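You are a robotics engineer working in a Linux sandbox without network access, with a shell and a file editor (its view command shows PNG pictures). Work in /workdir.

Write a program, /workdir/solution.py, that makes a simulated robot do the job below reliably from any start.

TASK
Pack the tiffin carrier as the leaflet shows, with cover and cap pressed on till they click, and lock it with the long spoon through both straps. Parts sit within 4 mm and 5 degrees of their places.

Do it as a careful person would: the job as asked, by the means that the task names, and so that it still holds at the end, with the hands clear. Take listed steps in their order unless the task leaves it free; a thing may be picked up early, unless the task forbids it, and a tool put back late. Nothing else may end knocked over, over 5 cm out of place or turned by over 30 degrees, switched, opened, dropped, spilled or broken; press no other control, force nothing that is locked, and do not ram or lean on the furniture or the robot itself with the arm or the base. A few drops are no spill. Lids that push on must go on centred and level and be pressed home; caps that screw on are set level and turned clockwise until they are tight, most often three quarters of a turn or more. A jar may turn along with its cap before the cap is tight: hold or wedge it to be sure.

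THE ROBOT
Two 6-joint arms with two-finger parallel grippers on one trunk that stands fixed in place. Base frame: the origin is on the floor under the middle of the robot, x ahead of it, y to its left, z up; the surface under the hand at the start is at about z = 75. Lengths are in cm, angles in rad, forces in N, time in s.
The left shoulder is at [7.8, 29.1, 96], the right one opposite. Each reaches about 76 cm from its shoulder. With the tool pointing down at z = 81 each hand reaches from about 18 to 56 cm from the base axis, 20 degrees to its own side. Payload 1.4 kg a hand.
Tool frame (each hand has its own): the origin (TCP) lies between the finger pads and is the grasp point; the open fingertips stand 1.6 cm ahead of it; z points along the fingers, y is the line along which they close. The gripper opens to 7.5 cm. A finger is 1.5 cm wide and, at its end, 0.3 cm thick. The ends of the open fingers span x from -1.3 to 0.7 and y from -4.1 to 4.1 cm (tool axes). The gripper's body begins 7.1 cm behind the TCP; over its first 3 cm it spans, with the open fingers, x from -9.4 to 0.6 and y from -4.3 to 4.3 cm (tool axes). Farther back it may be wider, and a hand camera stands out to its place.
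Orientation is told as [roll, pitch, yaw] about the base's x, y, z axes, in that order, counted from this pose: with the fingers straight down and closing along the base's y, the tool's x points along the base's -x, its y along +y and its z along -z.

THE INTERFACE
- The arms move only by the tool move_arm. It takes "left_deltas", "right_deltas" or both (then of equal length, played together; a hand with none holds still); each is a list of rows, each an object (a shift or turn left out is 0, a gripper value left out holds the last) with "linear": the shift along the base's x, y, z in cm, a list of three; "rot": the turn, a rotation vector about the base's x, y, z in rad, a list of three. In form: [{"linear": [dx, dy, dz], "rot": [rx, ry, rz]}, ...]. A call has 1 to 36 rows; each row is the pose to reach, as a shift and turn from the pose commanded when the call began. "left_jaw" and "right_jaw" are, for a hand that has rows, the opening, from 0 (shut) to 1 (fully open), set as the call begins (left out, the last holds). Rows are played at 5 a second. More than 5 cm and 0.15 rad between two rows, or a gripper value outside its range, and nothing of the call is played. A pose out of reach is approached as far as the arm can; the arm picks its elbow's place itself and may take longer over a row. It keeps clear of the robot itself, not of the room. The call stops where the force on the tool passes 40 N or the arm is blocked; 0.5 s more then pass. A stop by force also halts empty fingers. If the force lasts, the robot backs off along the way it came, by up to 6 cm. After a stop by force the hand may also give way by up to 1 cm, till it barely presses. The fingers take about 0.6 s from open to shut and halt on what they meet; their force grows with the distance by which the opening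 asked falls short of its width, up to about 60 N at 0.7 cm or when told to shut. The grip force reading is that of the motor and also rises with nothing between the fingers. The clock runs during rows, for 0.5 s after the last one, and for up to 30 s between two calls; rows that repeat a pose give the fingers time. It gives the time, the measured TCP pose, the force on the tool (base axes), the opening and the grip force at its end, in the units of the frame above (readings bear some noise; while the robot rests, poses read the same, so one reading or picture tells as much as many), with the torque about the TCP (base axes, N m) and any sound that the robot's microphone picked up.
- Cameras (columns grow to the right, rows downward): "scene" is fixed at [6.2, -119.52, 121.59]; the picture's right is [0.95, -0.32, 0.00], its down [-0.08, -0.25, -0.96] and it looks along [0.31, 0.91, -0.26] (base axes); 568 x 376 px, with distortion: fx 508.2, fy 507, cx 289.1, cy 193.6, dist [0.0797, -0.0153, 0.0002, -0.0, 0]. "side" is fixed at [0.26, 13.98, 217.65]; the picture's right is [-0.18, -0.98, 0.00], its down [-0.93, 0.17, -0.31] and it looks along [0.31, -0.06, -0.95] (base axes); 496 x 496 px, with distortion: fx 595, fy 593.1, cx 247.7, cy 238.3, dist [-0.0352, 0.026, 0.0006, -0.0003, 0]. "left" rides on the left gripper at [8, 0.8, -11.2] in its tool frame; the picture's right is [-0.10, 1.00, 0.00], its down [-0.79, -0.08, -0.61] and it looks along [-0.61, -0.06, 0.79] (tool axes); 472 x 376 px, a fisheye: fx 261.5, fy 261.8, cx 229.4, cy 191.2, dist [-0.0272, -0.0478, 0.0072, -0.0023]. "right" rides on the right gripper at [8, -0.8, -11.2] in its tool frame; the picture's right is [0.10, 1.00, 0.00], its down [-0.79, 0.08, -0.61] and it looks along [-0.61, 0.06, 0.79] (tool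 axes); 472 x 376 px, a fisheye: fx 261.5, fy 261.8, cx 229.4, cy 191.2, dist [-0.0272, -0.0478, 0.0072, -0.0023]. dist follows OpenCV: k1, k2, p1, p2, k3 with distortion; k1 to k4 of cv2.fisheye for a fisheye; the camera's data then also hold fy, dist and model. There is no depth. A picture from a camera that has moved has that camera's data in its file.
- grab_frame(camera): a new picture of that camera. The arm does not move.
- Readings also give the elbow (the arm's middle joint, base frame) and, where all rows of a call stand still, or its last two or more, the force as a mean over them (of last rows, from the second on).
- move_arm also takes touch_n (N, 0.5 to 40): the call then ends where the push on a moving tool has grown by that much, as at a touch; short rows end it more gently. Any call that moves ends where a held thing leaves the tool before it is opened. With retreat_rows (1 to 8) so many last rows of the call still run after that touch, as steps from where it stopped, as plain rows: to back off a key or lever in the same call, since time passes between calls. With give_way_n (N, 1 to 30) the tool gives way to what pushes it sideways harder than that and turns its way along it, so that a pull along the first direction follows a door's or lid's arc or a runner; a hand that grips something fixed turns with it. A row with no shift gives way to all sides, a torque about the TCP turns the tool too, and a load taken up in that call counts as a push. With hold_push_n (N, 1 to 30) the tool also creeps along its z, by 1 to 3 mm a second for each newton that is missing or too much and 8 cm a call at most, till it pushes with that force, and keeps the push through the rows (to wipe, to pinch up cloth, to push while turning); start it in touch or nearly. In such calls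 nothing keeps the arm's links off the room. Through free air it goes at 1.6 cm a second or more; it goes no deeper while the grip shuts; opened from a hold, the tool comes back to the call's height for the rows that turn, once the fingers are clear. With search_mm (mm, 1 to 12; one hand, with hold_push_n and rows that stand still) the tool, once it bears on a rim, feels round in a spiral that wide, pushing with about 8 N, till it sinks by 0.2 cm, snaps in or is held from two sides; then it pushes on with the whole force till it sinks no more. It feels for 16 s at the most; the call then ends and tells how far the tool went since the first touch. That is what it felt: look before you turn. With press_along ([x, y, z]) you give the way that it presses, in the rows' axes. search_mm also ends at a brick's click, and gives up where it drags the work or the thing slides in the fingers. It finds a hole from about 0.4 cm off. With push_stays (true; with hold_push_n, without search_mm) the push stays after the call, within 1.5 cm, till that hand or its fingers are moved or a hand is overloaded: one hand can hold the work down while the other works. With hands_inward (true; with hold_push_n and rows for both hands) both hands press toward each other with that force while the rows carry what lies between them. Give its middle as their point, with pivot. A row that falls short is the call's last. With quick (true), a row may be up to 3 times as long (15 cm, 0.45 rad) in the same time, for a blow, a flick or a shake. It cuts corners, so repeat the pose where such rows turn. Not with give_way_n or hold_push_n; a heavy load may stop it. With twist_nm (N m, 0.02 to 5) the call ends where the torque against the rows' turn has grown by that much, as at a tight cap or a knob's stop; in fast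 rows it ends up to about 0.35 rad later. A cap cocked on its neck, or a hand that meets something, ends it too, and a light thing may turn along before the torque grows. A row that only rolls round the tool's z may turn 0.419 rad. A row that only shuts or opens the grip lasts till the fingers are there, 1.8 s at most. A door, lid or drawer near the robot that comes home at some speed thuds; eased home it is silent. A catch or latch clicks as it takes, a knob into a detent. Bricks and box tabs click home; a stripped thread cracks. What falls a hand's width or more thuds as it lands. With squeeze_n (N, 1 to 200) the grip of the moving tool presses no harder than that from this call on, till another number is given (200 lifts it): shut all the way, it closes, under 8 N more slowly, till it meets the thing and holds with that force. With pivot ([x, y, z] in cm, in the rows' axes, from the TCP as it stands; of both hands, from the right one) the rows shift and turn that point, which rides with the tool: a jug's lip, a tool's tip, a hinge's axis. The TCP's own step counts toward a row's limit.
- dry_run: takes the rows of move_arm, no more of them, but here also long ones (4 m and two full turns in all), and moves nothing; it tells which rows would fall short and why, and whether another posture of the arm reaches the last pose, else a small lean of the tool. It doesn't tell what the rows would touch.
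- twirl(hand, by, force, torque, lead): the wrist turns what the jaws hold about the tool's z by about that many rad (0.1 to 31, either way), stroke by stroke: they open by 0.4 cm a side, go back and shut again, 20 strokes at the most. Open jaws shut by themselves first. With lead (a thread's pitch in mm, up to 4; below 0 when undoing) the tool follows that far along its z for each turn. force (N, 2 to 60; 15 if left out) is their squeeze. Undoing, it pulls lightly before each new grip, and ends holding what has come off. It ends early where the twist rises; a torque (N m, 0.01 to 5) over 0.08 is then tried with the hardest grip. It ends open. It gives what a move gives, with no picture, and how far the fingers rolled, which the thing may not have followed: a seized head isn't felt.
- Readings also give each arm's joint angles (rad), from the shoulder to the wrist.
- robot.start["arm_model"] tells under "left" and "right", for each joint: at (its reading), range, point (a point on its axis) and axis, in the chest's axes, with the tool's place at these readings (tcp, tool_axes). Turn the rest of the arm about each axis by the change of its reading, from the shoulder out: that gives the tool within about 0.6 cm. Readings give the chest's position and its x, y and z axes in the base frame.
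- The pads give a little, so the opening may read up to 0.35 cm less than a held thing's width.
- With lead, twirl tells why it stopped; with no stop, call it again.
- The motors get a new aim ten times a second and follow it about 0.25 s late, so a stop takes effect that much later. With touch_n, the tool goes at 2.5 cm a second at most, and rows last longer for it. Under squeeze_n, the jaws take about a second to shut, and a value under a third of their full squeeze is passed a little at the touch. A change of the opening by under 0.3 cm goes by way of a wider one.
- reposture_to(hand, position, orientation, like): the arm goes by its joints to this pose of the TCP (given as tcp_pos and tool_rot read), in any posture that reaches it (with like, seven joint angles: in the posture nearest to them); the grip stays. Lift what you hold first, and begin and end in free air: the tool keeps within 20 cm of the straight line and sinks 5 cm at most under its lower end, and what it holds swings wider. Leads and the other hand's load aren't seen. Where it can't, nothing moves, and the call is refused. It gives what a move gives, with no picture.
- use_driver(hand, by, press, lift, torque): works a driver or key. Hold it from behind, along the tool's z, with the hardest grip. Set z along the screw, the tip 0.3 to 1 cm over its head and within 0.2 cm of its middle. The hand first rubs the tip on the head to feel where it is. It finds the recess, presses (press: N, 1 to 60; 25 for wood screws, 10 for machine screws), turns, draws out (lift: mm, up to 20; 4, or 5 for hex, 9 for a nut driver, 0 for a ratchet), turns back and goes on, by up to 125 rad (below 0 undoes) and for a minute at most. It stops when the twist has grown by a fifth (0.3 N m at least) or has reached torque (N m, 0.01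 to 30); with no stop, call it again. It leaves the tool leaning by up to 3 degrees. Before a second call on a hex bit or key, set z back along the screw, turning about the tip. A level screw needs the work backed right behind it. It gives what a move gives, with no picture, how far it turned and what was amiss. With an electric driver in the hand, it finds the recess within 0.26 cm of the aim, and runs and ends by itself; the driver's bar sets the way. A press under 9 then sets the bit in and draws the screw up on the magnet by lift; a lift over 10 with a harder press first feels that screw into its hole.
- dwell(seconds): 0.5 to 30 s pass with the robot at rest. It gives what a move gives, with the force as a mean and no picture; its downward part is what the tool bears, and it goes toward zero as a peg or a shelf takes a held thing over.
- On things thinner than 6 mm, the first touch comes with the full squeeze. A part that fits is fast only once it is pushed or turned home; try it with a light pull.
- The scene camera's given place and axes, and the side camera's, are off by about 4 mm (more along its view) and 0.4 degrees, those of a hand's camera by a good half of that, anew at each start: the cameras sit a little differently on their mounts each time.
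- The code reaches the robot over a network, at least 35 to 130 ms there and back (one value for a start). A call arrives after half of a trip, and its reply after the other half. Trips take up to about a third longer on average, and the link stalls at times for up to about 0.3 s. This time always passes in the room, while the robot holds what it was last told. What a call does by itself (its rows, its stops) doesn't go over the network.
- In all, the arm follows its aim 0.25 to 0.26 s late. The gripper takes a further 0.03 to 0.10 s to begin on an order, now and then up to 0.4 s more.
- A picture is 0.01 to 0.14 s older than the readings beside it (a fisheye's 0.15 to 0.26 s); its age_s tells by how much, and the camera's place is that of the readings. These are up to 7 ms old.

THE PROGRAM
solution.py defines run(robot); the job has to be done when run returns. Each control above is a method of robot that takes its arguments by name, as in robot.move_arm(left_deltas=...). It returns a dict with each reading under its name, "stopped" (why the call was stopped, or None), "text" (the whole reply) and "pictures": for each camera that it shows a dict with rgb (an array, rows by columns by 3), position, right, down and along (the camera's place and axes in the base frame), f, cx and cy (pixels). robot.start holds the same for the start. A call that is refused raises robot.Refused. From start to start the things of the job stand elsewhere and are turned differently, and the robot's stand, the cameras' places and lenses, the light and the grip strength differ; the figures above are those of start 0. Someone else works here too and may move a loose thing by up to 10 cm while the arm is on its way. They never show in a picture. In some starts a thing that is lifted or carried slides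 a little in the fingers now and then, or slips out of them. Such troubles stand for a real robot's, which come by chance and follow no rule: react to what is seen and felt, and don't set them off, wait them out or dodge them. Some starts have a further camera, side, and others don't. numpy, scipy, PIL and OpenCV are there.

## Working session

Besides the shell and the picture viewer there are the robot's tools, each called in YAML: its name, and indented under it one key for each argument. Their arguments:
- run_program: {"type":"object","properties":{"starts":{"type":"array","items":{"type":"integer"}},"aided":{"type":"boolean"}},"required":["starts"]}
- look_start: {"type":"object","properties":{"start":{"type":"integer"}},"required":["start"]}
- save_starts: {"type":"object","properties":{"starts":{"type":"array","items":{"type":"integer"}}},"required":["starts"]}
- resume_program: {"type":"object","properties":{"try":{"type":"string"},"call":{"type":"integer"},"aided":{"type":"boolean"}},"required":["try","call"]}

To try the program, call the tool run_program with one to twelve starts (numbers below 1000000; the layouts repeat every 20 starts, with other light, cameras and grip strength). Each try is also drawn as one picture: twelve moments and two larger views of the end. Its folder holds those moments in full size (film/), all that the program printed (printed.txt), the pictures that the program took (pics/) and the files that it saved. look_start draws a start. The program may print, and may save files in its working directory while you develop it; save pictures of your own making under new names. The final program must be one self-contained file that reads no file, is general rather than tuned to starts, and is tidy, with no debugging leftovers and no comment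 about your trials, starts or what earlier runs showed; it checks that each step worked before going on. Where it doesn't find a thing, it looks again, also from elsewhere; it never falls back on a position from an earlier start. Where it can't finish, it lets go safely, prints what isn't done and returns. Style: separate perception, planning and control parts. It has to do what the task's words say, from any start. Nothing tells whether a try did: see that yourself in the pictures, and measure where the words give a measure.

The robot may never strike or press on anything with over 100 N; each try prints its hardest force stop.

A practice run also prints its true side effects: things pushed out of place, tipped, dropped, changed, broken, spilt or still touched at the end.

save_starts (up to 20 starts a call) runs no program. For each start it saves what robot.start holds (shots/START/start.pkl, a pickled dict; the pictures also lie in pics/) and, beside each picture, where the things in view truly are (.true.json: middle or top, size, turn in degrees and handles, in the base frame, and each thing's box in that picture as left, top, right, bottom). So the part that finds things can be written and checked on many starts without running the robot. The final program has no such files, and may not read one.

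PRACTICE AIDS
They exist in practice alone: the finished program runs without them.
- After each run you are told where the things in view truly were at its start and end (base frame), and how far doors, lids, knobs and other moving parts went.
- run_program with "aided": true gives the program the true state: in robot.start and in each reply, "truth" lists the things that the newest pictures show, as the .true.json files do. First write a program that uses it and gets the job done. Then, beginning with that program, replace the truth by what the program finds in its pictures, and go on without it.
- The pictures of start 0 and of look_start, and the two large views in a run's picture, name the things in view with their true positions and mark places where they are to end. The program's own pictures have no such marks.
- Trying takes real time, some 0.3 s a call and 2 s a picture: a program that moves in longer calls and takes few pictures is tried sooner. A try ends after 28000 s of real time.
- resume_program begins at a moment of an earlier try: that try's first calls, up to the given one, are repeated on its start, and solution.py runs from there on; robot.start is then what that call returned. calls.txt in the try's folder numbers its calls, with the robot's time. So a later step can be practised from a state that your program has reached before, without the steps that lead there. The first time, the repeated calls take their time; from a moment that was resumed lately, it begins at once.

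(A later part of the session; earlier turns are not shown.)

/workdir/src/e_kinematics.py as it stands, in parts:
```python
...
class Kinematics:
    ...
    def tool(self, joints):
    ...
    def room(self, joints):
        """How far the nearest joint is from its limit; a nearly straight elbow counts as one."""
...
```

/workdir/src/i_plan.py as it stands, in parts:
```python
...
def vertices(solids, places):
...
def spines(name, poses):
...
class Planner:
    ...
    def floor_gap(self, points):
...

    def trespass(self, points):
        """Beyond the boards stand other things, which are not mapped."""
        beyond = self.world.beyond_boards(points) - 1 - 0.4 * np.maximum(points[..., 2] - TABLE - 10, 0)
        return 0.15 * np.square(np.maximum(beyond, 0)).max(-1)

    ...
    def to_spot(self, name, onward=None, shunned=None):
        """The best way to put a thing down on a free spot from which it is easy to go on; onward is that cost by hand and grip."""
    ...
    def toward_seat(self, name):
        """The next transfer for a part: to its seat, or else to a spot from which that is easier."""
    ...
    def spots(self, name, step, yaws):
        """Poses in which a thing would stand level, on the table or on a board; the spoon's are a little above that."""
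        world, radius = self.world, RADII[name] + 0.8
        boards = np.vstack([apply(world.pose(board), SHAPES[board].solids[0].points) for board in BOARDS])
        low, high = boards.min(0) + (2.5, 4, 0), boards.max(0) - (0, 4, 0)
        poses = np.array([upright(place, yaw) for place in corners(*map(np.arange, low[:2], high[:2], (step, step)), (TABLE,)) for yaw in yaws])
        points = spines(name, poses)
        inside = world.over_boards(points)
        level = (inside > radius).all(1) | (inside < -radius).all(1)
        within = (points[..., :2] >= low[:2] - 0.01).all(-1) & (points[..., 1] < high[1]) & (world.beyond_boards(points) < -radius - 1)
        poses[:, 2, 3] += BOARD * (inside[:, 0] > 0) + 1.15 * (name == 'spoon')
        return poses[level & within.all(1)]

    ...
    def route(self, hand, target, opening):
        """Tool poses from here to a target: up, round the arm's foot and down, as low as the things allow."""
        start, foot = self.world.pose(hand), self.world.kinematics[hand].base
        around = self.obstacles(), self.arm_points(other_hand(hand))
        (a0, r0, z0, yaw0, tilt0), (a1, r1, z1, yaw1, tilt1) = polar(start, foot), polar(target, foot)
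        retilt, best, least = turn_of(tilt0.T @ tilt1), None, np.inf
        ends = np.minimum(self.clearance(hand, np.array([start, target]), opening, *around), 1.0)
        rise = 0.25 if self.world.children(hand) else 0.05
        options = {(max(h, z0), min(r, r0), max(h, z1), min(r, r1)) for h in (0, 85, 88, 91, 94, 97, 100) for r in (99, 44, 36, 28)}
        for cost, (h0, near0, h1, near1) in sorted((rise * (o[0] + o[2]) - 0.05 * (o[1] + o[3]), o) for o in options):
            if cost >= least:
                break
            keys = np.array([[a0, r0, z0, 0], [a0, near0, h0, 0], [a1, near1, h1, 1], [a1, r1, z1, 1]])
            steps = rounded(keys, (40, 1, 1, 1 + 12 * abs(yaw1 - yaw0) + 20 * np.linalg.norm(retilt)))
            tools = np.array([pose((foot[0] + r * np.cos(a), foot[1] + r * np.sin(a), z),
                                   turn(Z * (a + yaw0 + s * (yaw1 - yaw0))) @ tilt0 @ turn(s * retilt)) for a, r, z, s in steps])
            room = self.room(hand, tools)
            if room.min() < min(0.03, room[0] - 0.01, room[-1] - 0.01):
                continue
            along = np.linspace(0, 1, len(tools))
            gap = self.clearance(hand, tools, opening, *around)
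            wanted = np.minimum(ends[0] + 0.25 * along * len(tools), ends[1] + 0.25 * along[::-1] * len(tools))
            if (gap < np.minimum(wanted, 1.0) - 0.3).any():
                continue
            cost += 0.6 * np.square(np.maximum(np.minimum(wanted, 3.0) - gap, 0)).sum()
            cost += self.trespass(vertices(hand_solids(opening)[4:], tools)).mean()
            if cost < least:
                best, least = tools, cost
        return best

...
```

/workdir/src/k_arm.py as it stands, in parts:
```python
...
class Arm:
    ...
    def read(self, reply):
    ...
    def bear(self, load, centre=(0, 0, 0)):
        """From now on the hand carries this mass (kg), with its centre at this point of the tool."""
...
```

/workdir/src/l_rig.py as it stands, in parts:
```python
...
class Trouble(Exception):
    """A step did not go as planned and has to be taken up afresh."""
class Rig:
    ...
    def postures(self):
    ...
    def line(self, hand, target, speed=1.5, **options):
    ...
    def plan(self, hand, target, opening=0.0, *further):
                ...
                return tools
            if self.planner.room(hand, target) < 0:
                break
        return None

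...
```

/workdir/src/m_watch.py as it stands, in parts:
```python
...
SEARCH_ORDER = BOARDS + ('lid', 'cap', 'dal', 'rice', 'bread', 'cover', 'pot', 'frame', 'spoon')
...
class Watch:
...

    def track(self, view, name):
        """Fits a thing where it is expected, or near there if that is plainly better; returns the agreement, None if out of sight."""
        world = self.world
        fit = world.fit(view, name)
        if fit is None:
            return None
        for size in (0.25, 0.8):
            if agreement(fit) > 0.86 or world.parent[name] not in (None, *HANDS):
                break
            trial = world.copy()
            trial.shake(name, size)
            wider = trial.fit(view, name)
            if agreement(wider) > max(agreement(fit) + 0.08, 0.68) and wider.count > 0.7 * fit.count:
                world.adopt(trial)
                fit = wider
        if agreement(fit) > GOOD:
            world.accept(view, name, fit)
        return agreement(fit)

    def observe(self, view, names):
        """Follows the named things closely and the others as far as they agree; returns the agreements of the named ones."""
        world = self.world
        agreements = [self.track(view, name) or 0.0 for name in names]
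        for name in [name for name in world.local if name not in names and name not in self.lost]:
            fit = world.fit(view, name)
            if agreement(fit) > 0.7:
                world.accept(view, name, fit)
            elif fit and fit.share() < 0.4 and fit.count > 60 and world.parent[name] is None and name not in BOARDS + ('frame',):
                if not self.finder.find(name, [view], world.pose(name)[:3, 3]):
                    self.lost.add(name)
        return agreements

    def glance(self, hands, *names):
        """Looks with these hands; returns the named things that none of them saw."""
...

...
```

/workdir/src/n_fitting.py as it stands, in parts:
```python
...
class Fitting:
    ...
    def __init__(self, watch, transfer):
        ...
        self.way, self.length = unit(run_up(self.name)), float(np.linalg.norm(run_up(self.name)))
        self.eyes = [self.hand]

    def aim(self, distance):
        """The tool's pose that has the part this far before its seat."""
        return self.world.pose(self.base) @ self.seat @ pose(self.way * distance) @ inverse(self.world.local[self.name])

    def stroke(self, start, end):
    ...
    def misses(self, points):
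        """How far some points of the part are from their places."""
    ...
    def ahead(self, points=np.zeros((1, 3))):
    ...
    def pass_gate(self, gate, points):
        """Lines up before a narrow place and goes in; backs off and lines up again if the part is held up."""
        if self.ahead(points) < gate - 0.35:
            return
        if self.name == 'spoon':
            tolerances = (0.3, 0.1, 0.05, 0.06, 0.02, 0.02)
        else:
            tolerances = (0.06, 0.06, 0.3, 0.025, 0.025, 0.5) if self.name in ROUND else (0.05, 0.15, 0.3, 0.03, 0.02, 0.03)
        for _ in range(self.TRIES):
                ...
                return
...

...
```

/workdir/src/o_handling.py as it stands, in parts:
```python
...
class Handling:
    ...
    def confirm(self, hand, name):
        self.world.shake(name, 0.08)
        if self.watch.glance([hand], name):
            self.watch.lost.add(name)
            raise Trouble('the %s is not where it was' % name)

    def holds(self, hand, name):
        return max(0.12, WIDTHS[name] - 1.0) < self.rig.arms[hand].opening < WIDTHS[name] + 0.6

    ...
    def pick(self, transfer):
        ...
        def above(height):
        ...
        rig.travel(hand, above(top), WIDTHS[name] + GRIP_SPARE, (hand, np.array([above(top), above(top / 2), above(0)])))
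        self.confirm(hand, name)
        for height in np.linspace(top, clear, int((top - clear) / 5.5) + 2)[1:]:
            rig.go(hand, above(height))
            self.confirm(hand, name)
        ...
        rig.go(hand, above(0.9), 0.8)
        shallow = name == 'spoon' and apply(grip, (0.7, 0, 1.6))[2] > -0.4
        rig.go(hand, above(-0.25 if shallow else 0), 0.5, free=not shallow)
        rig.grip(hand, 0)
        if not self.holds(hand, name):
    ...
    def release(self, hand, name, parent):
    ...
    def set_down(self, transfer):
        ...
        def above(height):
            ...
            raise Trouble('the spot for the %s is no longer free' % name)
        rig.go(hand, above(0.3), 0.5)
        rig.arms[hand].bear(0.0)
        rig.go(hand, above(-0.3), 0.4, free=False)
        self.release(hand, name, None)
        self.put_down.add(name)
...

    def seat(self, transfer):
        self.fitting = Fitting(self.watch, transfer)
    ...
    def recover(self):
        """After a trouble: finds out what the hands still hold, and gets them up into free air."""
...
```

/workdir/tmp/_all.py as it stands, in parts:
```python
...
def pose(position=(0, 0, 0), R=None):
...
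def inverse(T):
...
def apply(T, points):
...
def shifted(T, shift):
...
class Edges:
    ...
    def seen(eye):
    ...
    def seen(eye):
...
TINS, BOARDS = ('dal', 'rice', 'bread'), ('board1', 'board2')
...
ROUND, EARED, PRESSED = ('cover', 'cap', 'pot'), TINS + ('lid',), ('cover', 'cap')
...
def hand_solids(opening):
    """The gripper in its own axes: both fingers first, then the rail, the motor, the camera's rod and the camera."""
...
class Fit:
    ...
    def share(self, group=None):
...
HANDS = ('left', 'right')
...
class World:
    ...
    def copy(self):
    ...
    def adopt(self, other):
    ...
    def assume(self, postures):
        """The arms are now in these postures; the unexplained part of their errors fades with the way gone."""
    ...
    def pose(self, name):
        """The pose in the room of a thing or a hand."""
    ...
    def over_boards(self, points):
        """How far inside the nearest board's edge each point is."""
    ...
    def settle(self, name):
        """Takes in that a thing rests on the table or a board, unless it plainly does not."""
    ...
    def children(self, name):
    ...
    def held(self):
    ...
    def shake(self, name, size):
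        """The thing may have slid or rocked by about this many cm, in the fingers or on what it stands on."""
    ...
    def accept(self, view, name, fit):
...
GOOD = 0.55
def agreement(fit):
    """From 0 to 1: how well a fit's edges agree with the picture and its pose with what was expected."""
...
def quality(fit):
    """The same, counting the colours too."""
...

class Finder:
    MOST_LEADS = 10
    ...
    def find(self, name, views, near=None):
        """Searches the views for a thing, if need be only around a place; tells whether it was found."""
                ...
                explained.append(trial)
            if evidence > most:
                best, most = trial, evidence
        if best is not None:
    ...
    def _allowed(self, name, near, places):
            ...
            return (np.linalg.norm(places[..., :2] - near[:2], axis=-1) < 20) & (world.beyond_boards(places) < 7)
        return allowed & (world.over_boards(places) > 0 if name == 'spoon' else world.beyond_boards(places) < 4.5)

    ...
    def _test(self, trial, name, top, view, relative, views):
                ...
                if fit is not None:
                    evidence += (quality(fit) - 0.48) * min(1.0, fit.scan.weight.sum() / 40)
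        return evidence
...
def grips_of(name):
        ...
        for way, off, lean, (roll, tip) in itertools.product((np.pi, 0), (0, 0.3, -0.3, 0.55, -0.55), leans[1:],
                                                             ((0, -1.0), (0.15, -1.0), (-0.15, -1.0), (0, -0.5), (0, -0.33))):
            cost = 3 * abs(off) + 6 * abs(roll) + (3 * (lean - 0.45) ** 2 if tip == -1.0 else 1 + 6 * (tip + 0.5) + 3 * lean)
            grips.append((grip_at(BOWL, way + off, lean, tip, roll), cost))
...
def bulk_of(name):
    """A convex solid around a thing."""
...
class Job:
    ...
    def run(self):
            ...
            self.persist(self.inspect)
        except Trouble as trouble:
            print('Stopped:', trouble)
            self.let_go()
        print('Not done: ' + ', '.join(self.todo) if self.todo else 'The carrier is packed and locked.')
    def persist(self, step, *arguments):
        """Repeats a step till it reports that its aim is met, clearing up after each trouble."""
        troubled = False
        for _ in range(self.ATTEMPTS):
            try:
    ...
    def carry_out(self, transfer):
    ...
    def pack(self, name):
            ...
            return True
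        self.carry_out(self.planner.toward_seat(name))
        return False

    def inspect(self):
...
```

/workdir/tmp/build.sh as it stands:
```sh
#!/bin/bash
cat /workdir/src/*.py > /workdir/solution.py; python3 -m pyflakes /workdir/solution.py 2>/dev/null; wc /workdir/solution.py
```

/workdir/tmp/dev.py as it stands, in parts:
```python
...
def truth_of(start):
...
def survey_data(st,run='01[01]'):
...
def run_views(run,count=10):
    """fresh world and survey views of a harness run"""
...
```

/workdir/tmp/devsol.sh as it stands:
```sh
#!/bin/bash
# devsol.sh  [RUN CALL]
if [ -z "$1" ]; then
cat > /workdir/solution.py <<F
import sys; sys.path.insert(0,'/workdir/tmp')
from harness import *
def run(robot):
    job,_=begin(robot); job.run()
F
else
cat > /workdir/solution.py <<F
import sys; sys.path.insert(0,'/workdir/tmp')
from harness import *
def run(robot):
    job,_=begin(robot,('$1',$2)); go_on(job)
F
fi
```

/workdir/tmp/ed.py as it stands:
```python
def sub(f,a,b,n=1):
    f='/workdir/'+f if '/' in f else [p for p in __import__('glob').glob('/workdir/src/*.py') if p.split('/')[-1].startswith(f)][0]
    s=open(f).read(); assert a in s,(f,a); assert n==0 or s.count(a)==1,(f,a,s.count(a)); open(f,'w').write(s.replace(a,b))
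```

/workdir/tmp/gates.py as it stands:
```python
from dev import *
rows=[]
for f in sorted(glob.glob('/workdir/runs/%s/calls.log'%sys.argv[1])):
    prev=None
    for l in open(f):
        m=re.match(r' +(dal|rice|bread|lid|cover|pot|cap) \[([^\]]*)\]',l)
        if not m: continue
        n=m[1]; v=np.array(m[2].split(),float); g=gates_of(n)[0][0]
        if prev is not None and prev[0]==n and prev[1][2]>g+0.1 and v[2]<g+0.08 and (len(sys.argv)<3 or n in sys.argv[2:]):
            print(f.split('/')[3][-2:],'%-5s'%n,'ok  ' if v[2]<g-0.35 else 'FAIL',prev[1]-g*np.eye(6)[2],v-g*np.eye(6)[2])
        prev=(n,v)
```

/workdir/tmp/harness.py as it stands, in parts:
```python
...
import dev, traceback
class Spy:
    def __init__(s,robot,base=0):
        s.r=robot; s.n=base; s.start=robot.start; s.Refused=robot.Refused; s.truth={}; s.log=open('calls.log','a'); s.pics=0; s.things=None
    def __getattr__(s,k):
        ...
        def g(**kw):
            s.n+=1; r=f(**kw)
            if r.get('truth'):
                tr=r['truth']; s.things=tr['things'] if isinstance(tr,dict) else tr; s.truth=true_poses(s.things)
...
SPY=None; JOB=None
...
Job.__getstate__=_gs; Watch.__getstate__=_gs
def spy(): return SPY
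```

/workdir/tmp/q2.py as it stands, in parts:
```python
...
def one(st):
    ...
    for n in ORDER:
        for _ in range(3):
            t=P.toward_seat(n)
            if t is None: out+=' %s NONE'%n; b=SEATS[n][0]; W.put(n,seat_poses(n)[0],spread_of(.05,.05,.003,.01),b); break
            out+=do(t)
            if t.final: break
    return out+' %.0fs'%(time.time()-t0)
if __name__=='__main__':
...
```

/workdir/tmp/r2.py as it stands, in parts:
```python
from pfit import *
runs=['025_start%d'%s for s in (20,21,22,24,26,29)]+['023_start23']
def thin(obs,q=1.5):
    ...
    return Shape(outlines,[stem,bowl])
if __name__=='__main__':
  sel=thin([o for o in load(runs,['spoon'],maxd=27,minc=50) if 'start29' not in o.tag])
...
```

```bash
cd /workdir/tmp && cat > e2.py <<'F'
from ed import sub
sub('l_','''            if self.planner.room(hand, target) < 0:
                break
''','''            if any(self.planner.room(mover, poses).min() < 0 for mover, poses in ((hand, target), *further)):
                break
''')
sub('i_','''            cost += self.trespass(vertices(hand_solids(opening)[4:], tools)).mean()
''','''            cost += self.trespass(vertices(hand_solids(opening)[4:], tools)).mean() + 40 * np.maximum(0.2 - room, 0).mean()
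''')
# spoon grips
sub('h_','''((0, -1.0), (0.15, -1.0), (-0.15, -1.0), (0, -0.5), (0, -0.33))):
            cost = 3 * abs(off) + 6 * abs(roll) + (3 * (lean - 0.45) ** 2 if tip == -1.0 else 1 + 6 * (tip + 0.5) + 3 * lean)''',
'''((0, -1.15), (0.15, -1.15), (-0.15, -1.15), (0, -0.6), (0, -0.33))):
            cost = 3 * abs(off) + 12 * abs(roll) + (3 * (lean - 0.45) ** 2 if tip < -1 else 2 + 6 * (tip + 0.6) + 3 * lean)''')
sub('o_','''        shallow = name == 'spoon' and apply(grip, (0.7, 0, 1.6))[2] > -0.4
        rig.go(hand, above(-0.25 if shallow else 0), 0.5, free=not shallow)
''','''        rig.go(hand, above(-0.45 if name == 'spoon' else 0), 0.5, free=name != 'spoon')
''')
sub('o_','''        self.world.shake(name, 0.08)
        if self.watch.glance([hand], name):
            self.watch.lost.add(name)
            raise Trouble('the %s is not where it was' % name)
''','''        self.world.shake(name, 0.08)
        if self.watch.glance([hand], name):
            self.watch.lost.add(name)
            raise Trouble('the %s is not where it was' % name)
        if self.world.parent[name] is None:
            self.world.settle(name)
''')
sub('o_','''        self.confirm(hand, name)
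        world.settle(name)
''','''        self.confirm(hand, name)
''')
# gate learning
sub('n_','''        self.eyes = [self.hand]

    def aim(self, distance):
        """The tool's pose that has the part this far before its seat."""
        return self.world.pose(self.base) @ self.seat @ pose(self.way * distance) @ inverse(self.world.local[self.name])
''','''        self.eyes, self.allowance = [self.hand], np.zeros(3)

    def aim(self, distance):
        """The tool's pose that has the part this far before its seat."""
        return self.world.pose(self.base) @ self.seat @ pose(self.way * distance + self.allowance) @ inverse(self.world.local[self.name])
''')
sub('n_','''            if self.ahead(points) < gate - 0.35:
                return
        raise''','''            if self.ahead(points) < gate - 0.35:
                self.allowance = np.zeros(3)
                return
            miss = self.misses(points).mean(0)
            self.allowance = np.clip(self.allowance - 0.7 * (miss - (miss @ self.way) * self.way), -0.3, 0.3)
        raise''')
F
python3 e2.py; grep -n "== pick rice" -A150 ../runs/025_start29/calls.log | grep -E "^[0-9]+-  +rice|TROUBLE" | cut -c1-120 | head -70;  python3 gates.py '025*' | cut -c1-150
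```

```text
174-       rice [-0.04  0.14 12.3  -0.25 -0.11 -0.23] sd [0.06 0.06 0.05 0.64 0.61 0.63] 
177-       rice [-0.05  0.28 10.29  0.17 -0.11  0.21] sd [0.05 0.04 0.04 0.49 0.46 0.47] 
180-       rice [-0.09 -0.02  8.38 -0.47  0.78  0.3 ] sd [0.04 0.04 0.04 0.42 0.39 0.39] 
185-       rice [-0.11  0.04  8.56 -0.24 -0.22 -1.36] sd [0.03 0.03 0.03 0.37 0.34 0.34] 
189-       rice [-0.06  0.04  8.46 -0.66 -0.25  0.71] sd [0.03 0.03 0.03 0.34 0.31 0.31] 
192-       rice [-0.02  0.    8.46 -1.04 -0.2   1.44] sd [0.03 0.03 0.03 0.31 0.29 0.29] 
195-       rice [-0.16 -0.07  7.91 -2.13  0.51 -0.16] sd [0.05 0.04 0.04 0.56 0.55 0.55] 
198-       rice [-0.07  0.27  8.33  0.85  0.48  0.62] sd [0.04 0.04 0.04 0.45 0.44 0.42] 
203-       rice [ 0.02 -0.03  8.4   0.74  0.59 -1.28] sd [0.04 0.03 0.04 0.39 0.38 0.36] 
206-       rice [-0.   -0.01  8.56  0.87  0.33 -2.42] sd [0.03 0.03 0.03 0.35 0.33 0.32] 
209-       rice [-0.07  0.04  7.87 -0.52  0.56 -1.85] sd [0.05 0.05 0.04 0.56 0.56 0.56] 
212-       rice [0.08 0.17 8.19 0.83 0.68 0.19] sd [0.04 0.04 0.04 0.45 0.44 0.43] 
217-       rice [-0.07  0.02  8.54  0.93  0.75 -0.28] sd [0.04 0.03 0.04 0.39 0.38 0.36] 
221-       rice [-0.01  0.05  8.45  1.16  0.6   0.12] sd [0.03 0.03 0.03 0.35 0.34 0.32] 
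224-       rice [-0.12 -0.07  7.88 -1.31  0.77 -0.91] sd [0.05 0.04 0.04 0.56 0.56 0.55] 
227-       rice [-0.07  0.24  8.18  0.84  1.18  0.58] sd [0.04 0.04 0.04 0.45 0.44 0.42] 
231-       rice [-0.03  0.15  8.34  1.04  0.58  1.75] sd [0.04 0.03 0.04 0.39 0.38 0.36] 
237-       rice [-0.05 -0.01  8.47  1.05  0.43  0.66] sd [0.03 0.03 0.03 0.35 0.34 0.32] 
240-       rice [-0.19 -0.12  7.88 -1.52  0.7  -0.2 ] sd [0.05 0.04 0.04 0.56 0.56 0.55] 
243-       rice [-0.04  0.15  8.12  0.33  0.89  0.7 ] sd [0.04 0.04 0.04 0.45 0.44 0.42] 
247-       rice [ 0.03  0.11  8.7   0.62 -0.14  1.3 ] sd [0.04 0.03 0.04 0.39 0.38 0.36] 
251-       rice [-0.03  0.07  8.51  1.01  0.26  1.04] sd [0.03 0.03 0.03 0.35 0.33 0.32] 
254-       rice [-0.16 -0.18  7.86 -2.14  0.86 -0.59] sd [0.05 0.04 0.04 0.56 0.56 0.55] 
257-       rice [-0.18  0.15  8.17  0.91  1.37  0.19] sd [0.04 0.04 0.04 0.45 0.44 0.42] 
263-       rice [-0.01  0.06  8.13  2.76 -0.29 -8.84] sd [0.05 0.04 0.05 0.64 0.59 0.53] 
269-       rice [-0.06  0.01  8.58  0.29  0.24  0.26] sd [0.04 0.03 0.04 0.47 0.44 0.4 ] 
272-       rice [0.01 0.06 8.4  0.77 0.13 0.61] sd [0.03 0.03 0.04 0.4  0.37 0.35] 
275-       rice [-0.22 -0.22  7.86 -3.35  0.9  -0.86] sd [0.05 0.05 0.04 0.57 0.55 0.57] 
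276-!! TROUBLE the rice does not go in
283-       rice [-0.13  0.19 12.02  1.91  0.59 -0.24] sd [0.06 0.06 0.05 0.64 0.61 0.65] 
286-       rice [ 0.    0.02 10.26 -0.35  0.51  0.76] sd [0.05 0.04 0.04 0.49 0.47 0.48] 
289-       rice [-0.06  0.32  8.34  0.38  0.53  0.48] sd [0.04 0.03 0.04 0.41 0.39 0.39] 
295-       rice [-0.06  0.03  8.26 -0.1  -0.11 -0.62] sd [0.03 0.03 0.03 0.36 0.35 0.34] 
299-       rice [-0.04  0.11  8.29  0.32 -0.25 -1.11] sd [0.03 0.03 0.03 0.33 0.32 0.31] 
303-       rice [ 0.03  0.24  8.25  0.45 -0.17 -0.67] sd [0.03 0.03 0.03 0.3  0.29 0.28] 
20 dal   ok   [ 0.04 -0.04  0.39 -0.04 -0.62 -0.14] [-0.19 -0.01 -0.36  0.35  0.28  0.31]
20 dal   ok   [-0.01  0.05  0.5  -0.42 -0.38  0.05] [-0.04  0.09 -0.62 -0.05 -0.09 -0.01]
20 cover ok   [ 0.03  0.05  0.52  0.03 -0.13 -1.81] [-0.05  0.15 -0.85  0.6  -0.26  0.49]
20 rice  ok   [-0.02 -0.04  0.49  0.49  0.31  0.13] [ 0.   -0.02 -0.78  0.65  0.37  0.45]
20 bread ok   [ 0.09  0.03  0.37 -0.15 -0.39  0.29] [ 0.07  0.04 -0.57 -0.15 -0.37  0.3 ]
20 pot   ok   [ 0.03  0.    0.27  0.68  0.43 -0.88] [ 0.23 -0.18 -0.65  0.41 -0.16  0.29]
20 cap   FAIL [-0.01  0.02  0.49  0.98 -0.79  0.48] [ 0.19 -0.02 -0.17  0.24 -1.17 -0.07]
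20 cap   ok   [ 0.02 -0.    0.33 -1.17  0.3   5.47] [ 0.21 -0.03 -0.66 -0.24 -0.55  0.21]
20 lid   FAIL [ 0.15 -0.23  0.51 -0.14  0.23  1.08] [-0.06 -0.14  0.07  0.17 -0.33  0.12]
21 dal   ok   [ 0.02  0.08  0.65 -0.24 -0.6  -0.07] [-0.    0.16 -0.71 -0.42 -0.76 -0.31]
21 cover ok   [ 0.05 -0.1   0.37  0.74  1.37 -4.15] [ 0.08 -0.02 -1.12  0.78 -0.42 -0.54]
21 rice  FAIL [ 0.03  0.09  0.58  0.35 -0.07  0.76] [-0.12 -0.12 -0.04 -2.27 -0.06  0.18]
21 rice  ok   [-0.   -0.15  0.5   1.59 -0.11  0.23] [ 0.1  -0.07 -0.99  0.75 -0.91  0.69]
21 bread ok   [ 0.   -0.07  0.37  0.07 -0.04  0.59] [ 0.05  0.06 -1.03 -0.05  0.06 -0.32]
21 pot   ok   [ 0.02  0.03  0.46 -1.08  0.48  3.28] [-0.02  0.07 -0.6  -0.97  0.68 -0.  ]
21 cap   FAIL [-0.01  0.01  0.73 -0.56  0.08 -0.12] [ 0.01  0.08 -0.18  0.63 -0.4  -0.2 ]
21 cap   ok   [ 0.02  0.03  0.51  1.06 -0.98 -3.69] [ 0.19  0.13 -0.65 -0.07  0.04 -1.15]
21 lid   FAIL [ 0.15  0.03  0.43 -0.1  -1.05 -0.14] [ 0.09  0.19  0.05  1.06 -0.4   1.13]
21 lid   FAIL [ 0.02 -0.02  0.33  0.8   0.14  0.08] [ 0.15  0.23  0.07  1.57 -0.4  -0.04]
21 lid   FAIL [-0.04 -0.06  0.3  -0.22  0.16 -0.14] [ 0.07  0.14 -0.01  0.83 -1.2   0.53]
21 lid   FAIL [ 0.05 -0.04  0.36 -1.2  -0.66 -0.62] [ 0.02  0.28  0.07  1.87 -0.37  0.31]
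21 lid   FAIL [ 0.12 -0.08  0.29  0.31 -0.09  0.95] [ 0.24  0.13  0.06  1.92 -0.41  1.01]
21 lid   FAIL [ 0.07  0.08  0.47 -0.06 -0.43 -0.6 ] [ 0.09 -0.06 -0.2   0.29 -2.92  2.2 ]
21 lid   FAIL [ 0.01 -0.1   0.28 -0.54 -0.17 -0.26] [ 0.09 -0.17 -0.25  0.03 -4.2   1.94]
21 lid   FAIL [-0.01 -0.01  0.37  0.41 -0.11  0.46] [ 0.02 -0.05 -0.11  0.45 -1.08  1.07]
21 lid   FAIL [ 0.08  0.03  0.44  1.3  -0.44 -0.48] [ 0.06  0.12  0.06  1.39  0.48 -1.4 ]
21 lid   ok   [ 0.07 -0.09  0.2  -0.68 -0.28 -1.1 ] [-0.11 -0.56 -1.   -2.3  -0.56 -0.86]
22 dal   ok   [ 0.01  0.06  0.46  0.03  0.06 -0.32] [ 0.08 -0.03 -0.77 -0.34  0.26  0.06]
22 cover FAIL [ 0.07  0.07  0.41 -0.07  0.1  -3.37] [ 0.18  0.28 -0.17  0.63 -0.99 -0.55]
22 cover FAIL [ 0.11  0.    0.39  0.91 -0.07  4.78] [ 0.46  0.2  -0.1   0.69 -1.17  0.41]
22 cover ok   [ 0.1  -0.    0.46 -0.18 -0.34 -5.89] [ 0.05  0.07 -0.86  0.43 -0.02 -0.21]
22 rice  ok   [ 0.02 -0.01  0.39  0.12 -0.37 -0.03] [-0.06  0.01 -0.85  0.09 -0.16 -0.31]
22 bread FAIL [ 0.05 -0.01  0.4   0.17 -0.97 -0.41] [-0.13 -0.08 -0.08 -2.14  0.55 -0.11]
22 bread ok   [-0.01  0.04  0.51  0.83 -0.11 -0.01] [ 0.06 -0.05 -0.87  0.32 -0.18  0.57]
22 pot   ok   [ 0.03 -0.02  0.43  0.8   0.76 -0.66] [ 0.2   0.01 -0.66  0.59  0.23 -0.36]
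22 cap   ok   [ 0.03  0.03  0.55 -0.26 -0.04 -0.7 ] [-0.01  0.13 -0.66  0.94 -0.29 -0.54]
22 lid   FAIL [-0.41 -0.31  1.22 -0.41  0.25  0.28] [-0.16  0.01  0.01  0.88  0.08 -0.96]
22 lid   FAIL [-0.1  -0.01  0.34  0.1   0.79 -1.32] [-0.13 -0.21  0.01 -0.91  0.31  0.46]
22 lid   ok   [-0.09  0.    0.36 -0.14  0.6  -1.67] [ 0.01  0.06 -1.04  0.08  0.86  0.42]
24 dal   ok   [-0.01  0.02  0.29 -0.72  0.1  -0.51] [ 0.04  0.31 -0.68  0.85 -0.01  0.39]
24 cover ok   [-0.04 -0.03  0.5  -0.17  0.24  0.1 ] [ 0.07 -0.04 -0.97 -0.28  0.22  0.8 ]
24 rice  ok   [ 0.01 -0.01  0.37 -0.99 -0.96  0.58] [ 0.08 -0.1  -0.79  0.58 -0.31 -0.28]
24 bread ok   [-0.04 -0.06  0.42 -0.54  0.24  0.4 ] [ 0.12 -0.04 -0.72 -0.4  -0.24 -0.55]
26 dal   ok   [-0.    0.02  0.73  0.61 -0.26  0.14] [ 0.02  0.1  -0.76  0.86 -0.48 -0.25]
26 cover ok   [ 0.03 -0.02  0.48 -0.45 -0.21  0.18] [-0.07  0.01 -0.64 -0.46  0.13 -0.24]
26 rice  FAIL [-0.02  0.1   0.53 -0.6   0.53  0.32] [-0.14  0.11 -0.02  0.44  0.34  0.31]
26 rice  ok   [-0.07 -0.07  0.57 -1.06  0.2   0.62] [ 0.14  0.11 -1.05 -0.4  -0.81 -0.49]
26 bread ok   [-0.01  0.09  0.42  0.3   0.64 -0.36] [ 0.08 -0.13 -0.83 -0.21  0.16  0.43]
26 pot   ok   [-0.13  0.08  0.29  0.6   1.31  0.02] [-0.05  0.08 -0.66  0.21 -0.03 -0.33]
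29 dal   ok   [ 0.01 -0.04  0.41 -0.3  -0.26  0.36] [-0.18 -0.21 -0.71 -1.19  1.65  3.99]
29 cover ok   [-0.    0.    0.59 -0.17 -1.13  1.19] [ 0.08 -0.03 -0.77  0.49 -1.07 -0.63]
29 rice  FAIL [-0.02  0.    0.47 -1.04 -0.2   1.44] [-0.16 -0.07 -0.08 -2.13  0.51 -0.16]
29 rice  FAIL [-0.   -0.01  0.57  0.87  0.33 -2.42] [-0.07  0.04 -0.12 -0.52  0.56 -1.85]
29 rice  FAIL [-0.01  0.05  0.46  1.16  0.6   0.12] [-0.12 -0.07 -0.11 -1.31  0.77 -0.91]
29 rice  FAIL [-0.05 -0.01  0.48  1.05  0.43  0.66] [-0.19 -0.12 -0.11 -1.52  0.7  -0.2 ]
29 rice  FAIL [-0.03  0.07  0.52  1.01  0.26  1.04] [-0.16 -0.18 -0.13 -2.14  0.86 -0.59]
29 rice  FAIL [0.01 0.06 0.41 0.77 0.13 0.61] [-0.22 -0.22 -0.13 -3.35  0.9  -0.86]
29 rice  FAIL [ 0.03  0.24  0.26  0.45 -0.17 -0.67] [-0.1   0.09 -0.15 -1.95  0.58 -0.97]
29 rice  FAIL [-0.12  0.05  0.6   1.61  0.84 -1.08] [-0.07 -0.14 -0.17 -3.26  0.73 -0.19]
29 rice  FAIL [-0.01  0.14  0.56  1.64  0.54  0.7 ] [-0.06  0.03 -0.16 -1.29  0.59 -0.24]
29 rice  FAIL [-0.03  0.13  0.5   2.41  0.65 -0.14] [-0.03 -0.02 -0.14 -0.91 -0.04 -0.41]
29 rice  FAIL [-0.06  0.3   0.47  1.79 -0.02  0.93] [-0.17  0.05 -0.19 -1.62  0.53 -0.58]
29 rice  ok   [-0.03  0.08  0.4   0.28  0.29  0.33] [ 0.    0.11 -0.78  1.34 -0.12  0.12]
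29 bread ok   [ 0.07  0.    0.38 -0.07  0.34 -0.52] [ 0.06 -0.18 -0.47 -1.13 -0.13  0.17]
29 pot   ok   [ 0.02  0.01  0.51 -0.79  0.54  0.29] [ 0.26  0.08 -0.67 -0.54 -0.08  0.53]
29 cap   FAIL [ 0.04 -0.08  0.43 -0.24 -3.57  5.95] [-0.18  0.04 -0.2   0.56  0.49  0.29]
29 cap   FAIL [-0.   -0.01  0.77  0.27  0.38 -0.3 ] [-0.06 -0.09 -0.21  0.43  0.38  0.99]
29 cap   FAIL [ 0.04 -0.01  0.55 -0.62 -1.43  4.92] [-0.08 -0.06 -0.2  -0.09  0.46  1.01]
29 cap   FAIL [ 0.02 -0.03  0.53  0.91 -0.44  0.12] [-0.09 -0.09 -0.19  0.79  0.27  0.47]
29 cap   FAIL [-0.04 -0.01  0.43  0.14 -0.71 -0.85] [-0.27  0.04 -0.22  0.68  0.49  0.27]
29 cap   ok   [-0.02 -0.    0.66 -1.29 -2.3  -1.86] [-0.08  0.02 -0.53 -0.01  0.02  0.22]
29 lid   ok   [ 0.02  0.06  0.33 -0.4  -0.77  0.16] [ 0.07  0.05 -1.06 -0.4  -0.75  0.33]
```

```bash
cd /workdir/tmp && cat > e3.py <<'F'
from ed import sub
sub('n_','''            self.allowance = np.clip(self.allowance - 0.7 * (miss - (miss @ self.way) * self.way), -0.3, 0.3)
''','''            self.allowance = np.clip(self.allowance - (0.7 * miss + 0.04 * np.sign(miss)) * (1 - np.abs(self.way)), -0.3, 0.3)
''')
s=open('/workdir/src/m_watch.py').read(); a=s.index('    def track'); b=s.index('    def glance')
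s=s[:a]+'''    def track(self, view, name):
        """Fits a thing, after the top tier if it is the frame, where it is expected or near there if that is plainly better.
        Returns the agreement of each part."""
        tiers = [part for part in EARED if self.world.parent[part] == name and part not in self.lost]
        parts, best = tiers[-1:] + [name], None
        for size in (0, 0.25, 0.8):
            trial = self.world.copy()
            trial.shake(name, size)
            fits = [take_in(trial, view, part, GOOD) for part in parts]
            count = sum(fit.count for fit in fits if fit)
            value = sum(agreement(fit) * fit.count for fit in fits if fit) / max(count, 1)
            if best is None or (value > max(best[0] + 0.08, 0.68) and count > 0.7 * best[1]):
                best = value, count, trial, fits
            if best[0] > (0.8 if tiers else 0.86) or not best[1] or self.world.parent[name] not in (None, *HANDS):
                break
        self.world.adopt(best[2])
        return dict(zip(parts, map(agreement, best[3])))

    def observe(self, view, names):
        """Follows the named things closely and the others as far as they agree; returns the agreements of the named ones."""
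        world, agreements = self.world, {}
        for name in names:
            if name not in agreements:
                agreements = {**self.track(view, name), **agreements}
        for name in [name for name in world.local if name not in agreements and name not in self.lost]:
            fit = take_in(world, view, name, 0.7)
            if fit and fit.share() < 0.4 and fit.count > 60 and world.parent[name] is None and name not in BOARDS + ('frame',):
                if not self.finder.find(name, [view], world.pose(name)[:3, 3]):
                    self.lost.add(name)
        return [agreements[name] for name in names]

'''+s[b:]
open('/workdir/src/m_watch.py','w').write(s)
sub('g_','''class Finder:''','''def take_in(world, view, name, least):
    """Fits a thing where it is expected and accepts the fit if it agrees well enough."""
    fit = world.fit(view, name)
    if agreement(fit) > least:
        world.accept(view, name, fit)
    return fit


class Finder:''')
F
python3 e3.py; cat > s5.py <<'F'
from dev import *
from multiprocessing import Pool
_t=Finder._test; EV=[]
def test(self,trial,name,top,view,rel,views):
    e=_t(self,trial,name,top,view,rel,views)
    if name=='spoon' and e>0.1:
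        q=[]
        for v in views:
            trial.assume(v.postures); f=trial.fit(v,name)
            if f: q.append((quality(f),f.scan.weight.sum(),f.share(0),f.share(1),f.share(2)))
        EV.append((e,trial.pose(name),np.array(q),trial.over_boards(apply(trial.pose(name),[[-8,0,0],[8,0,0]])).min()))
    return e
Finder._test=test
def one(st):
    W,views=survey_data(st) if isinstance(st,int) else run_views(st); tr=truth_of(st if isinstance(st,int) else int(st[-2:])); F=Finder(W); EV.clear()
    for n in SEARCH_ORDER: F.find(n,views)
    s=''; seen=[]
    for e,T,q,m in sorted(EV,key=lambda x:-x[0]):
        if any(np.linalg.norm((T-U)[:3,3])<3 for U in seen): continue
        seen.append(T); ok=np.linalg.norm((T-tr['spoon'][0])[:2,3])<1.2
        w=q[:,1]; s+='%s %s e %.2f n %d best %.2f mean %s board %.1f\n'%(st,'TRUE ' if ok else 'false',e,len(q),q[:,0].max(),(q[:,[0,2,3,4]]*w[:,None]).sum(0)/w.sum(),m)
    return s
if __name__=='__main__':
  with Pool(2) as p:
    for s in p.imap(one,list(range(20,40))+['025_start%d'%i for i in (20,21,22,24,26,29)]): print(s,end='',flush=True)
F
export OMP_NUM_THREADS=1 OPENBLAS_NUM_THREADS=1; time python3 s5.py
```

```text
20 TRUE  e 3.36 n 8 best 0.92 mean [0.9  0.94 0.71 0.79] board 5.6
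21 TRUE  e 2.86 n 8 best 0.95 mean [0.89 0.94 0.74 0.61] board 5.6
21 false e 0.26 n 9 best 0.66 mean [0.49 0.53 0.47 0.34] board -4.1
22 TRUE  e 3.78 n 10 best 0.96 mean [0.91 0.94 0.7  0.71] board 5.6
22 false e 0.67 n 9 best 0.65 mean [0.57 0.51 0.64 0.62] board -0.2
22 false e 0.13 n 6 best 0.61 mean [0.52 0.61 0.44 0.44] board -4.2
23 TRUE  e 3.60 n 8 best 0.97 mean [0.94 0.96 0.77 0.81] board 5.6
23 false e 1.74 n 8 best 0.84 mean [0.74 0.84 0.53 0.55] board -2.7
23 false e 1.28 n 7 best 0.73 mean [0.67 0.66 0.35 0.62] board -2.0
24 TRUE  e 2.91 n 8 best 0.94 mean [0.9  0.94 0.74 0.68] board 5.6
24 false e 1.89 n 10 best 0.84 mean [0.71 0.8  0.65 0.36] board -2.0
24 false e 0.84 n 9 best 0.67 mean [0.59 0.68 0.48 0.4 ] board -4.3
25 TRUE  e 3.30 n 9 best 0.96 mean [0.89 0.91 0.68 0.75] board 5.5
25 false e 1.91 n 8 best 0.84 mean [0.77 0.93 0.48 0.42] board -2.8
26 TRUE  e 2.89 n 7 best 0.93 mean [0.9  0.96 0.74 0.66] board 5.5
26 false e 1.14 n 8 best 0.70 mean [0.64 0.75 0.35 0.46] board -2.9
26 false e 0.36 n 9 best 0.64 mean [0.53 0.49 0.13 0.56] board -0.2
27 TRUE  e 2.20 n 7 best 0.93 mean [0.9  0.9  0.58 0.58] board 5.5
27 false e 1.80 n 10 best 0.74 mean [0.66 0.69 0.6  0.54] board -1.7
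28 TRUE  e 2.31 n 7 best 0.93 mean [0.89 0.9  0.61 0.7 ] board 5.5
28 false e 1.01 n 10 best 0.69 mean [0.59 0.54 0.26 0.68] board 0.1
28 false e 0.89 n 10 best 0.67 mean [0.57 0.51 0.48 0.61] board 0.2
28 false e 0.48 n 9 best 0.73 mean [0.55 0.56 0.51 0.4 ] board -4.2
29 false e 2.05 n 10 best 0.83 mean [0.71 0.73 0.54 0.62] board -1.7
29 TRUE  e 1.94 n 7 best 0.93 mean [0.85 0.88 0.45 0.65] board 5.6
29 false e 1.04 n 6 best 0.82 mean [0.74 0.78 0.57 0.52] board -0.9
29 false e 0.77 n 8 best 0.69 mean [0.61 0.55 0.54 0.61] board 0.4
29 false e 0.73 n 5 best 0.74 mean [0.64 0.63 0.29 0.67] board 0.6
30 TRUE  e 2.42 n 8 best 0.90 mean [0.88 0.89 0.58 0.64] board 5.6
30 false e 2.33 n 10 best 0.85 mean [0.72 0.74 0.52 0.64] board -1.8
30 false e 0.95 n 10 best 0.78 mean [0.62 0.7  0.58 0.44] board -3.1
30 false e 0.71 n 8 best 0.65 mean [0.59 0.63 0.66 0.38] board -6.0
30 false e 0.53 n 6 best 0.63 mean [0.61 0.6  0.28 0.59] board 0.6
30 false e 0.43 n 8 best 0.75 mean [0.56 0.66 0.45 0.46] board -1.9
31 TRUE  e 3.55 n 8 best 0.94 mean [0.92 0.96 0.76 0.78] board 5.5
31 false e 0.65 n 7 best 0.63 mean [0.58 0.6  0.37 0.47] board 0.5
32 TRUE  e 3.05 n 9 best 0.96 mean [0.87 0.9  0.7  0.71] board 5.5
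32 false e 1.68 n 8 best 0.90 mean [0.75 0.89 0.51 0.4 ] board -1.7
32 false e 1.09 n 10 best 0.70 mean [0.6  0.64 0.49 0.43] board -4.0
32 false e 0.45 n 9 best 0.67 mean [0.54 0.52 0.4  0.5 ] board 0.3
33 TRUE  e 2.81 n 8 best 0.93 mean [0.9  0.92 0.74 0.59] board 5.5
33 false e 1.24 n 9 best 0.76 mean [0.65 0.68 0.41 0.53] board -2.1
33 false e 0.32 n 10 best 0.62 mean [0.53 0.61 0.37 0.36] board -2.3
34 TRUE  e 2.32 n 7 best 0.96 mean [0.92 0.88 0.62 0.64] board 5.5
34 false e 0.74 n 10 best 0.67 mean [0.57 0.55 0.48 0.56] board -1.0
34 false e 0.66 n 8 best 0.64 mean [0.58 0.64 0.37 0.45] board -4.6
35 TRUE  e 2.42 n 7 best 0.96 mean [0.89 0.91 0.63 0.68] board 5.5
35 false e 1.05 n 8 best 0.69 mean [0.62 0.65 0.51 0.49] board -5.0
35 false e 0.93 n 10 best 0.65 mean [0.58 0.64 0.49 0.39] board 1.0
36 TRUE  e 2.68 n 8 best 0.91 mean [0.87 0.85 0.74 0.73] board 5.6
36 false e 1.99 n 8 best 0.80 mean [0.77 0.92 0.61 0.48] board -0.9
36 false e 1.43 n 7 best 0.93 mean [0.73 0.89 0.44 0.38] board -0.9
37 TRUE  e 3.42 n 10 best 0.95 mean [0.88 0.92 0.61 0.77] board 5.6
38 TRUE  e 2.48 n 7 best 0.95 mean [0.9  0.91 0.73 0.69] board 5.6
38 false e 1.83 n 10 best 0.78 mean [0.68 0.77 0.47 0.51] board -3.0
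38 false e 0.87 n 10 best 0.70 mean [0.56 0.52 0.39 0.63] board -0.6
38 false e 0.14 n 8 best 0.65 mean [0.53 0.67 0.36 0.36] board -3.3
39 TRUE  e 3.34 n 8 best 0.96 mean [0.91 0.96 0.74 0.73] board 5.5
39 false e 1.53 n 8 best 0.79 mean [0.71 0.88 0.57 0.39] board -0.8
39 false e 0.96 n 7 best 0.73 mean [0.63 0.62 0.39 0.59] board -2.0
== find spoon True [ 48.07 -21.43  77.18]
025_start20 TRUE  e 3.43 n 8 best 0.94 mean [0.91 0.95 0.75 0.79] board 5.5
== find spoon True [ 52.91 -30.99  77.18]
025_start21 TRUE  e 2.97 n 8 best 0.95 mean [0.91 0.94 0.77 0.64] board 5.6
025_start21 false e 0.31 n 9 best 0.67 mean [0.51 0.54 0.5  0.37] board -4.2
== find spoon True [ 54.97 -21.36  77.19]
025_start22 TRUE  e 3.87 n 10 best 0.94 mean [0.91 0.93 0.72 0.77] board 5.6
025_start22 false e 0.53 n 9 best 0.63 mean [0.56 0.53 0.38 0.61] board -0.2
== find spoon True [ 49.15 -32.75  77.18]
025_start24 TRUE  e 2.86 n 8 best 0.93 mean [0.9  0.94 0.73 0.65] board 5.6
025_start24 false e 2.06 n 10 best 0.86 mean [0.73 0.8  0.61 0.41] board -2.0
025_start24 false e 0.84 n 9 best 0.65 mean [0.59 0.68 0.45 0.41] board -4.7
== find spoon True [ 44.82 -28.08  77.18]
025_start26 TRUE  e 2.95 n 8 best 0.94 mean [0.9  0.95 0.78 0.58] board 5.5
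025_start26 false e 0.83 n 8 best 0.73 mean [0.59 0.58 0.35 0.58] board -1.4
025_start26 false e 0.35 n 8 best 0.64 mean [0.53 0.52 0.07 0.53] board -0.1
== find spoon True [62.46 14.27 77.16]
025_start29 false e 1.99 n 10 best 0.84 mean [0.69 0.7  0.54 0.61] board -1.5
025_start29 TRUE  e 1.86 n 7 best 0.92 mean [0.84 0.87 0.42 0.64] board 5.5
025_start29 false e 0.99 n 4 best 0.87 mean [0.76 0.85 0.72 0.54] board -0.8
025_start29 false e 0.89 n 6 best 0.70 mean [0.65 0.71 0.59 0.42] board 1.5
real	6m41.974s
user	13m2.781s
sys	0m3.993s
```

```bash
cd /workdir/tmp && cat > e4.py <<'F'
from ed import sub
sub('g_','''                    evidence += (quality(fit) - 0.48) * min''','''                    evidence += (quality(fit) - (0.72 if name == 'spoon' else 0.48)) * min''')
sub('g_','''            if evidence > most:
''','''            if evidence > most and (name in world.local or name != 'spoon' or trial.over_boards(spines(name, trial.pose(name)[None])).min() > 2):
''')
sub('g_',"world.over_boards(places) > 0 if name == 'spoon' else","world.over_boards(places) > 2 if name == 'spoon' and name not in world.local else")
sub('i_','''        poses[:, 2, 3] += BOARD * (inside[:, 0] > 0) + 1.15 * (name == 'spoon')''','''        poses[:, 2, 3] += BOARD * (inside[:, 0] > 0) + 2.0 * (name == 'spoon')''')
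sub('i_','''    def trespass(self, points):''','''    def footroom(self, hand, tool):
        """How far a hand could sink from a pose till it, or what it holds, meets the table or a board."""
        world = self.world
        points = [vertices([bulk_of(name)], (tool @ world.local[name])[None]) for name in world.children(hand)]
        return float(self.floor_gap(np.hstack(points + [vertices(hand_solids(world.postures[hand].opening), tool[None])]))[0])

    def trespass(self, points):''')
sub('o_','''        rig.go(hand, above(0.3), 0.5)
        rig.arms[hand].bear(0.0)
        rig.go(hand, above(-0.3), 0.4, free=False)
''','''        ground = -self.planner.footroom(hand, above(0)) if name == 'spoon' else 0.0
        rig.go(hand, above(ground + 0.3), 0.5)
        rig.arms[hand].bear(0.0)
        rig.go(hand, above(ground - 0.3), 0.4, free=False)
''')
sub('o_','''    def seat(self, transfer):''','''    def leave_here(self, name):
        """Lowers a held thing straight down till it touches something, and lets go of it."""
        rig, world, hand = self.rig, self.world, self.world.parent[name]
        rig.line(hand, shifted(world.pose(hand), -Z * self.planner.footroom(hand, world.pose(hand))), 0.5, free=False, touch_n=5)
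        self.release(hand, name, None)

    def seat(self, transfer):''')
sub('p_','''        except Trouble as trouble:
            print('Stopped:', trouble)
''','''        except Exception as trouble:
            print('Stopped:', trouble)
''')
sub('p_','''        troubled = False
        for''','''        troubled, self.planner.barred = False, []
        for''')
sub('p_','''        self.carry_out(self.planner.toward_seat(name))
        return False
''','''        transfer = self.planner.toward_seat(name)
        if transfer is None:
            self.planner.barred = []
            self.watch.lost.update({name} - set(self.world.held()))
        self.carry_out(transfer)
        return False
''')
sub('p_','''        for _ in range(3):
            try:
                self.hands.recover()
                for name in self.world.held():
                    self.carry_out(self.planner.to_spot(name))
''','''        for attempt in range(5):
            try:
                self.hands.recover()
                for name in self.world.held():
                    transfer = self.planner.to_spot(name) if attempt < 3 else None
                    if transfer is None:
                        self.hands.leave_here(name)
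                        self.hands.recover()
                    else:
                        self.carry_out(transfer)
''')
sub('tmp/harness.py','''            s.n+=1; r=f(**kw)
''','''            s.n+=1
            if s.n>s.base+BUDGET: raise Budget()
            r=f(**kw)
            if k=='dry_run':
                if 'short' in r['text']: print(s.n,'dry',list(kw),re.sub(r'(, \\d+)+','',r['text'])[:130],file=s.log,flush=True)
                return r
''')
sub('tmp/harness.py','s.n=base;','s.n=s.base=base;')
sub('tmp/harness.py','class Spy:','BUDGET=700\nclass Budget(BaseException): pass\nclass Spy:')
sub('tmp/harness.py','''def spy(): return SPY''','''def spy(): return SPY
_lg=Job.let_go
def let_go(self): traceback.print_exc(file=SPY.log); _lg(self)
Job.let_go=let_go
_run=Job.run
def run_(self):
    try: _run(self)
    except Budget: print('BUDGET spent',self.todo)
Job.run=run_''')
F
python3 e4.py; export OMP_NUM_THREADS=1 OPENBLAS_NUM_THREADS=1; ./build.sh; time python3 q2.py; ./devsol.sh
```

```text
  2494  14675 126143 /workdir/solution.py
 0  coverL:1.9->(44,18,76,0) frameL:6.0->(35,2,75,-90) | dalL:1.7 coverL:0.4 riceR:1.8 breadL:0.0 potL:0.9 capL:1.1 lidR:0.4 spoonR:1.1 8s
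 1  frameR:5.4->(37,-4,75,-68) | dalL:1.1 coverL:0.8 riceR:0.6 breadL:0.0 potL:1.4 capL:1.3 lidR:0.0 spoonR:2.5 4s
 2  coverR:2.9->(47,-19,76,-90) frameR:8.2->(39,5,75,-90) | dalL:1.7 coverR:0.5 riceR:0.6 breadL:0.0 potL:3.5 capL:1.1 lidR:0.3 spoonR:1.3 10s
 3  | dalL:1.2 coverL:0.3 riceL:0.8 breadL:0.0 potL:4.1 capL:2.1 lidR:0.3 spoonR:1.8 5s
 4  frameL:11.2->(36,-5,75,68) | dalL:2.3 coverL:0.5 riceR:0.5 breadL:0.1 potL:11.7 capL:1.8 lidR:0.1 spoonR:3.0 5s
 5  riceR:0.5->(44,-23,76,0) frameR:9.3->(35,3,75,-45) | dalL:1.7 coverL:0.5 riceR:0.7 breadL:0.0 potL:1.2 capL:4.0 lidR:0.0 spoonR:1.8 10s
 6  | dalL:1.2 coverR:0.5 riceR:1.7 breadL:0.1 potL:3.7->(33,15,76,0) potR:1.1 cap NONE lidR:1.6 spoonR:3.0 6s
 7  coverR:1.9->(41,-41,76,0) frameR:6.2->(34,-12,75,-90) | dalR:2.4 coverR:0.4 riceR:0.5 breadL:0.1 potL:2.1 capL:1.5 lidR:0.0 spoonR:1.8 9s
 8  frameR:6.1->(36,-10,75,-45) | dalL:1.1 coverR:0.9 riceR:0.7 breadL:0.1 potL:2.6 capL:1.8 lidR:0.0 spoonR:1.2 4s
 9  frameR:14.5->(42,-12,75,-23) | dalR:1.7 coverR:1.2 riceR:0.5 breadL:0.4 potL:4.0 capR:1.1 lidR:1.0 spoonR:9.3 4s
10  dalL:1.2->(48,12,76,0) frameR:11.4->(42,-11,75,-90) | dalL:1.1 coverR:1.5 riceR:0.5 breadL:0.3 potL:3.9 capL:2.1 lidR:0.0 spoonR:4.7 8s
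11  frameR:7.1->(40,-0,75,-90) | dalR:3.2 coverL:0.3 riceR:0.5 breadL:0.4 potL:1.1 capL:1.8 lidR:0.7 spoonR:2.1 5s
12  dalL:1.8->(50,26,76,0) frameL:12.0->(41,2,75,-90) | dalL:1.1 coverL:0.3 riceR:0.6 breadL:0.0 potL:0.9 capL:6.3 lidR:0.2 spoonR:3.9 11s
13  | dalL:2.8 coverL:0.6 riceR:1.2 breadL:0.0 potL:1.2 capL:1.2 lidR:0.2 spoonR:3.0 4s
14  capR:0.7->(40,-34,76,0) frameR:5.7->(35,-7,75,-45) | dalR:2.3 coverR:0.5 riceR:0.9 breadL:0.1 potL:2.2 capR:1.0 lidR:0.0 spoonR:1.4 10s
15  frameR:9.8->(45,-6,75,-68) | dalL:2.3 coverR:0.9 riceR:1.1 breadL:0.3 potL:3.4 capL:1.8 lidR:0.0 spoonR:2.5 4s
16  | dalR:1.7 coverL:0.8 riceR:0.5 breadL:0.4 potL:1.6 capL:1.3 lidR:0.0 spoonR:5.3 4s
17  | dalL:2.3 coverL:0.9 riceL:0.7 breadL:0.3 potL:1.9 capL:2.2 lidR:1.0 spoonR:2.1 4s
18  coverL:0.6->(46,8,76,180) frameR:5.4->(31,-8,75,23) | dalR:1.1 coverL:0.3 riceR:0.5 breadL:0.5 potR:1.1 capL:1.1 lidR:0.0 spoonR:2.3 10s
19  frameL:6.3->(39,5,75,90) | dalL:1.9 coverL:0.2 riceL:0.6 breadL:1.2 potL:2.9 capL:1.0 lidR:0.2 spoonR:1.6 4s
real	1m10.036s
user	2m9.320s
sys	0m4.765s
```

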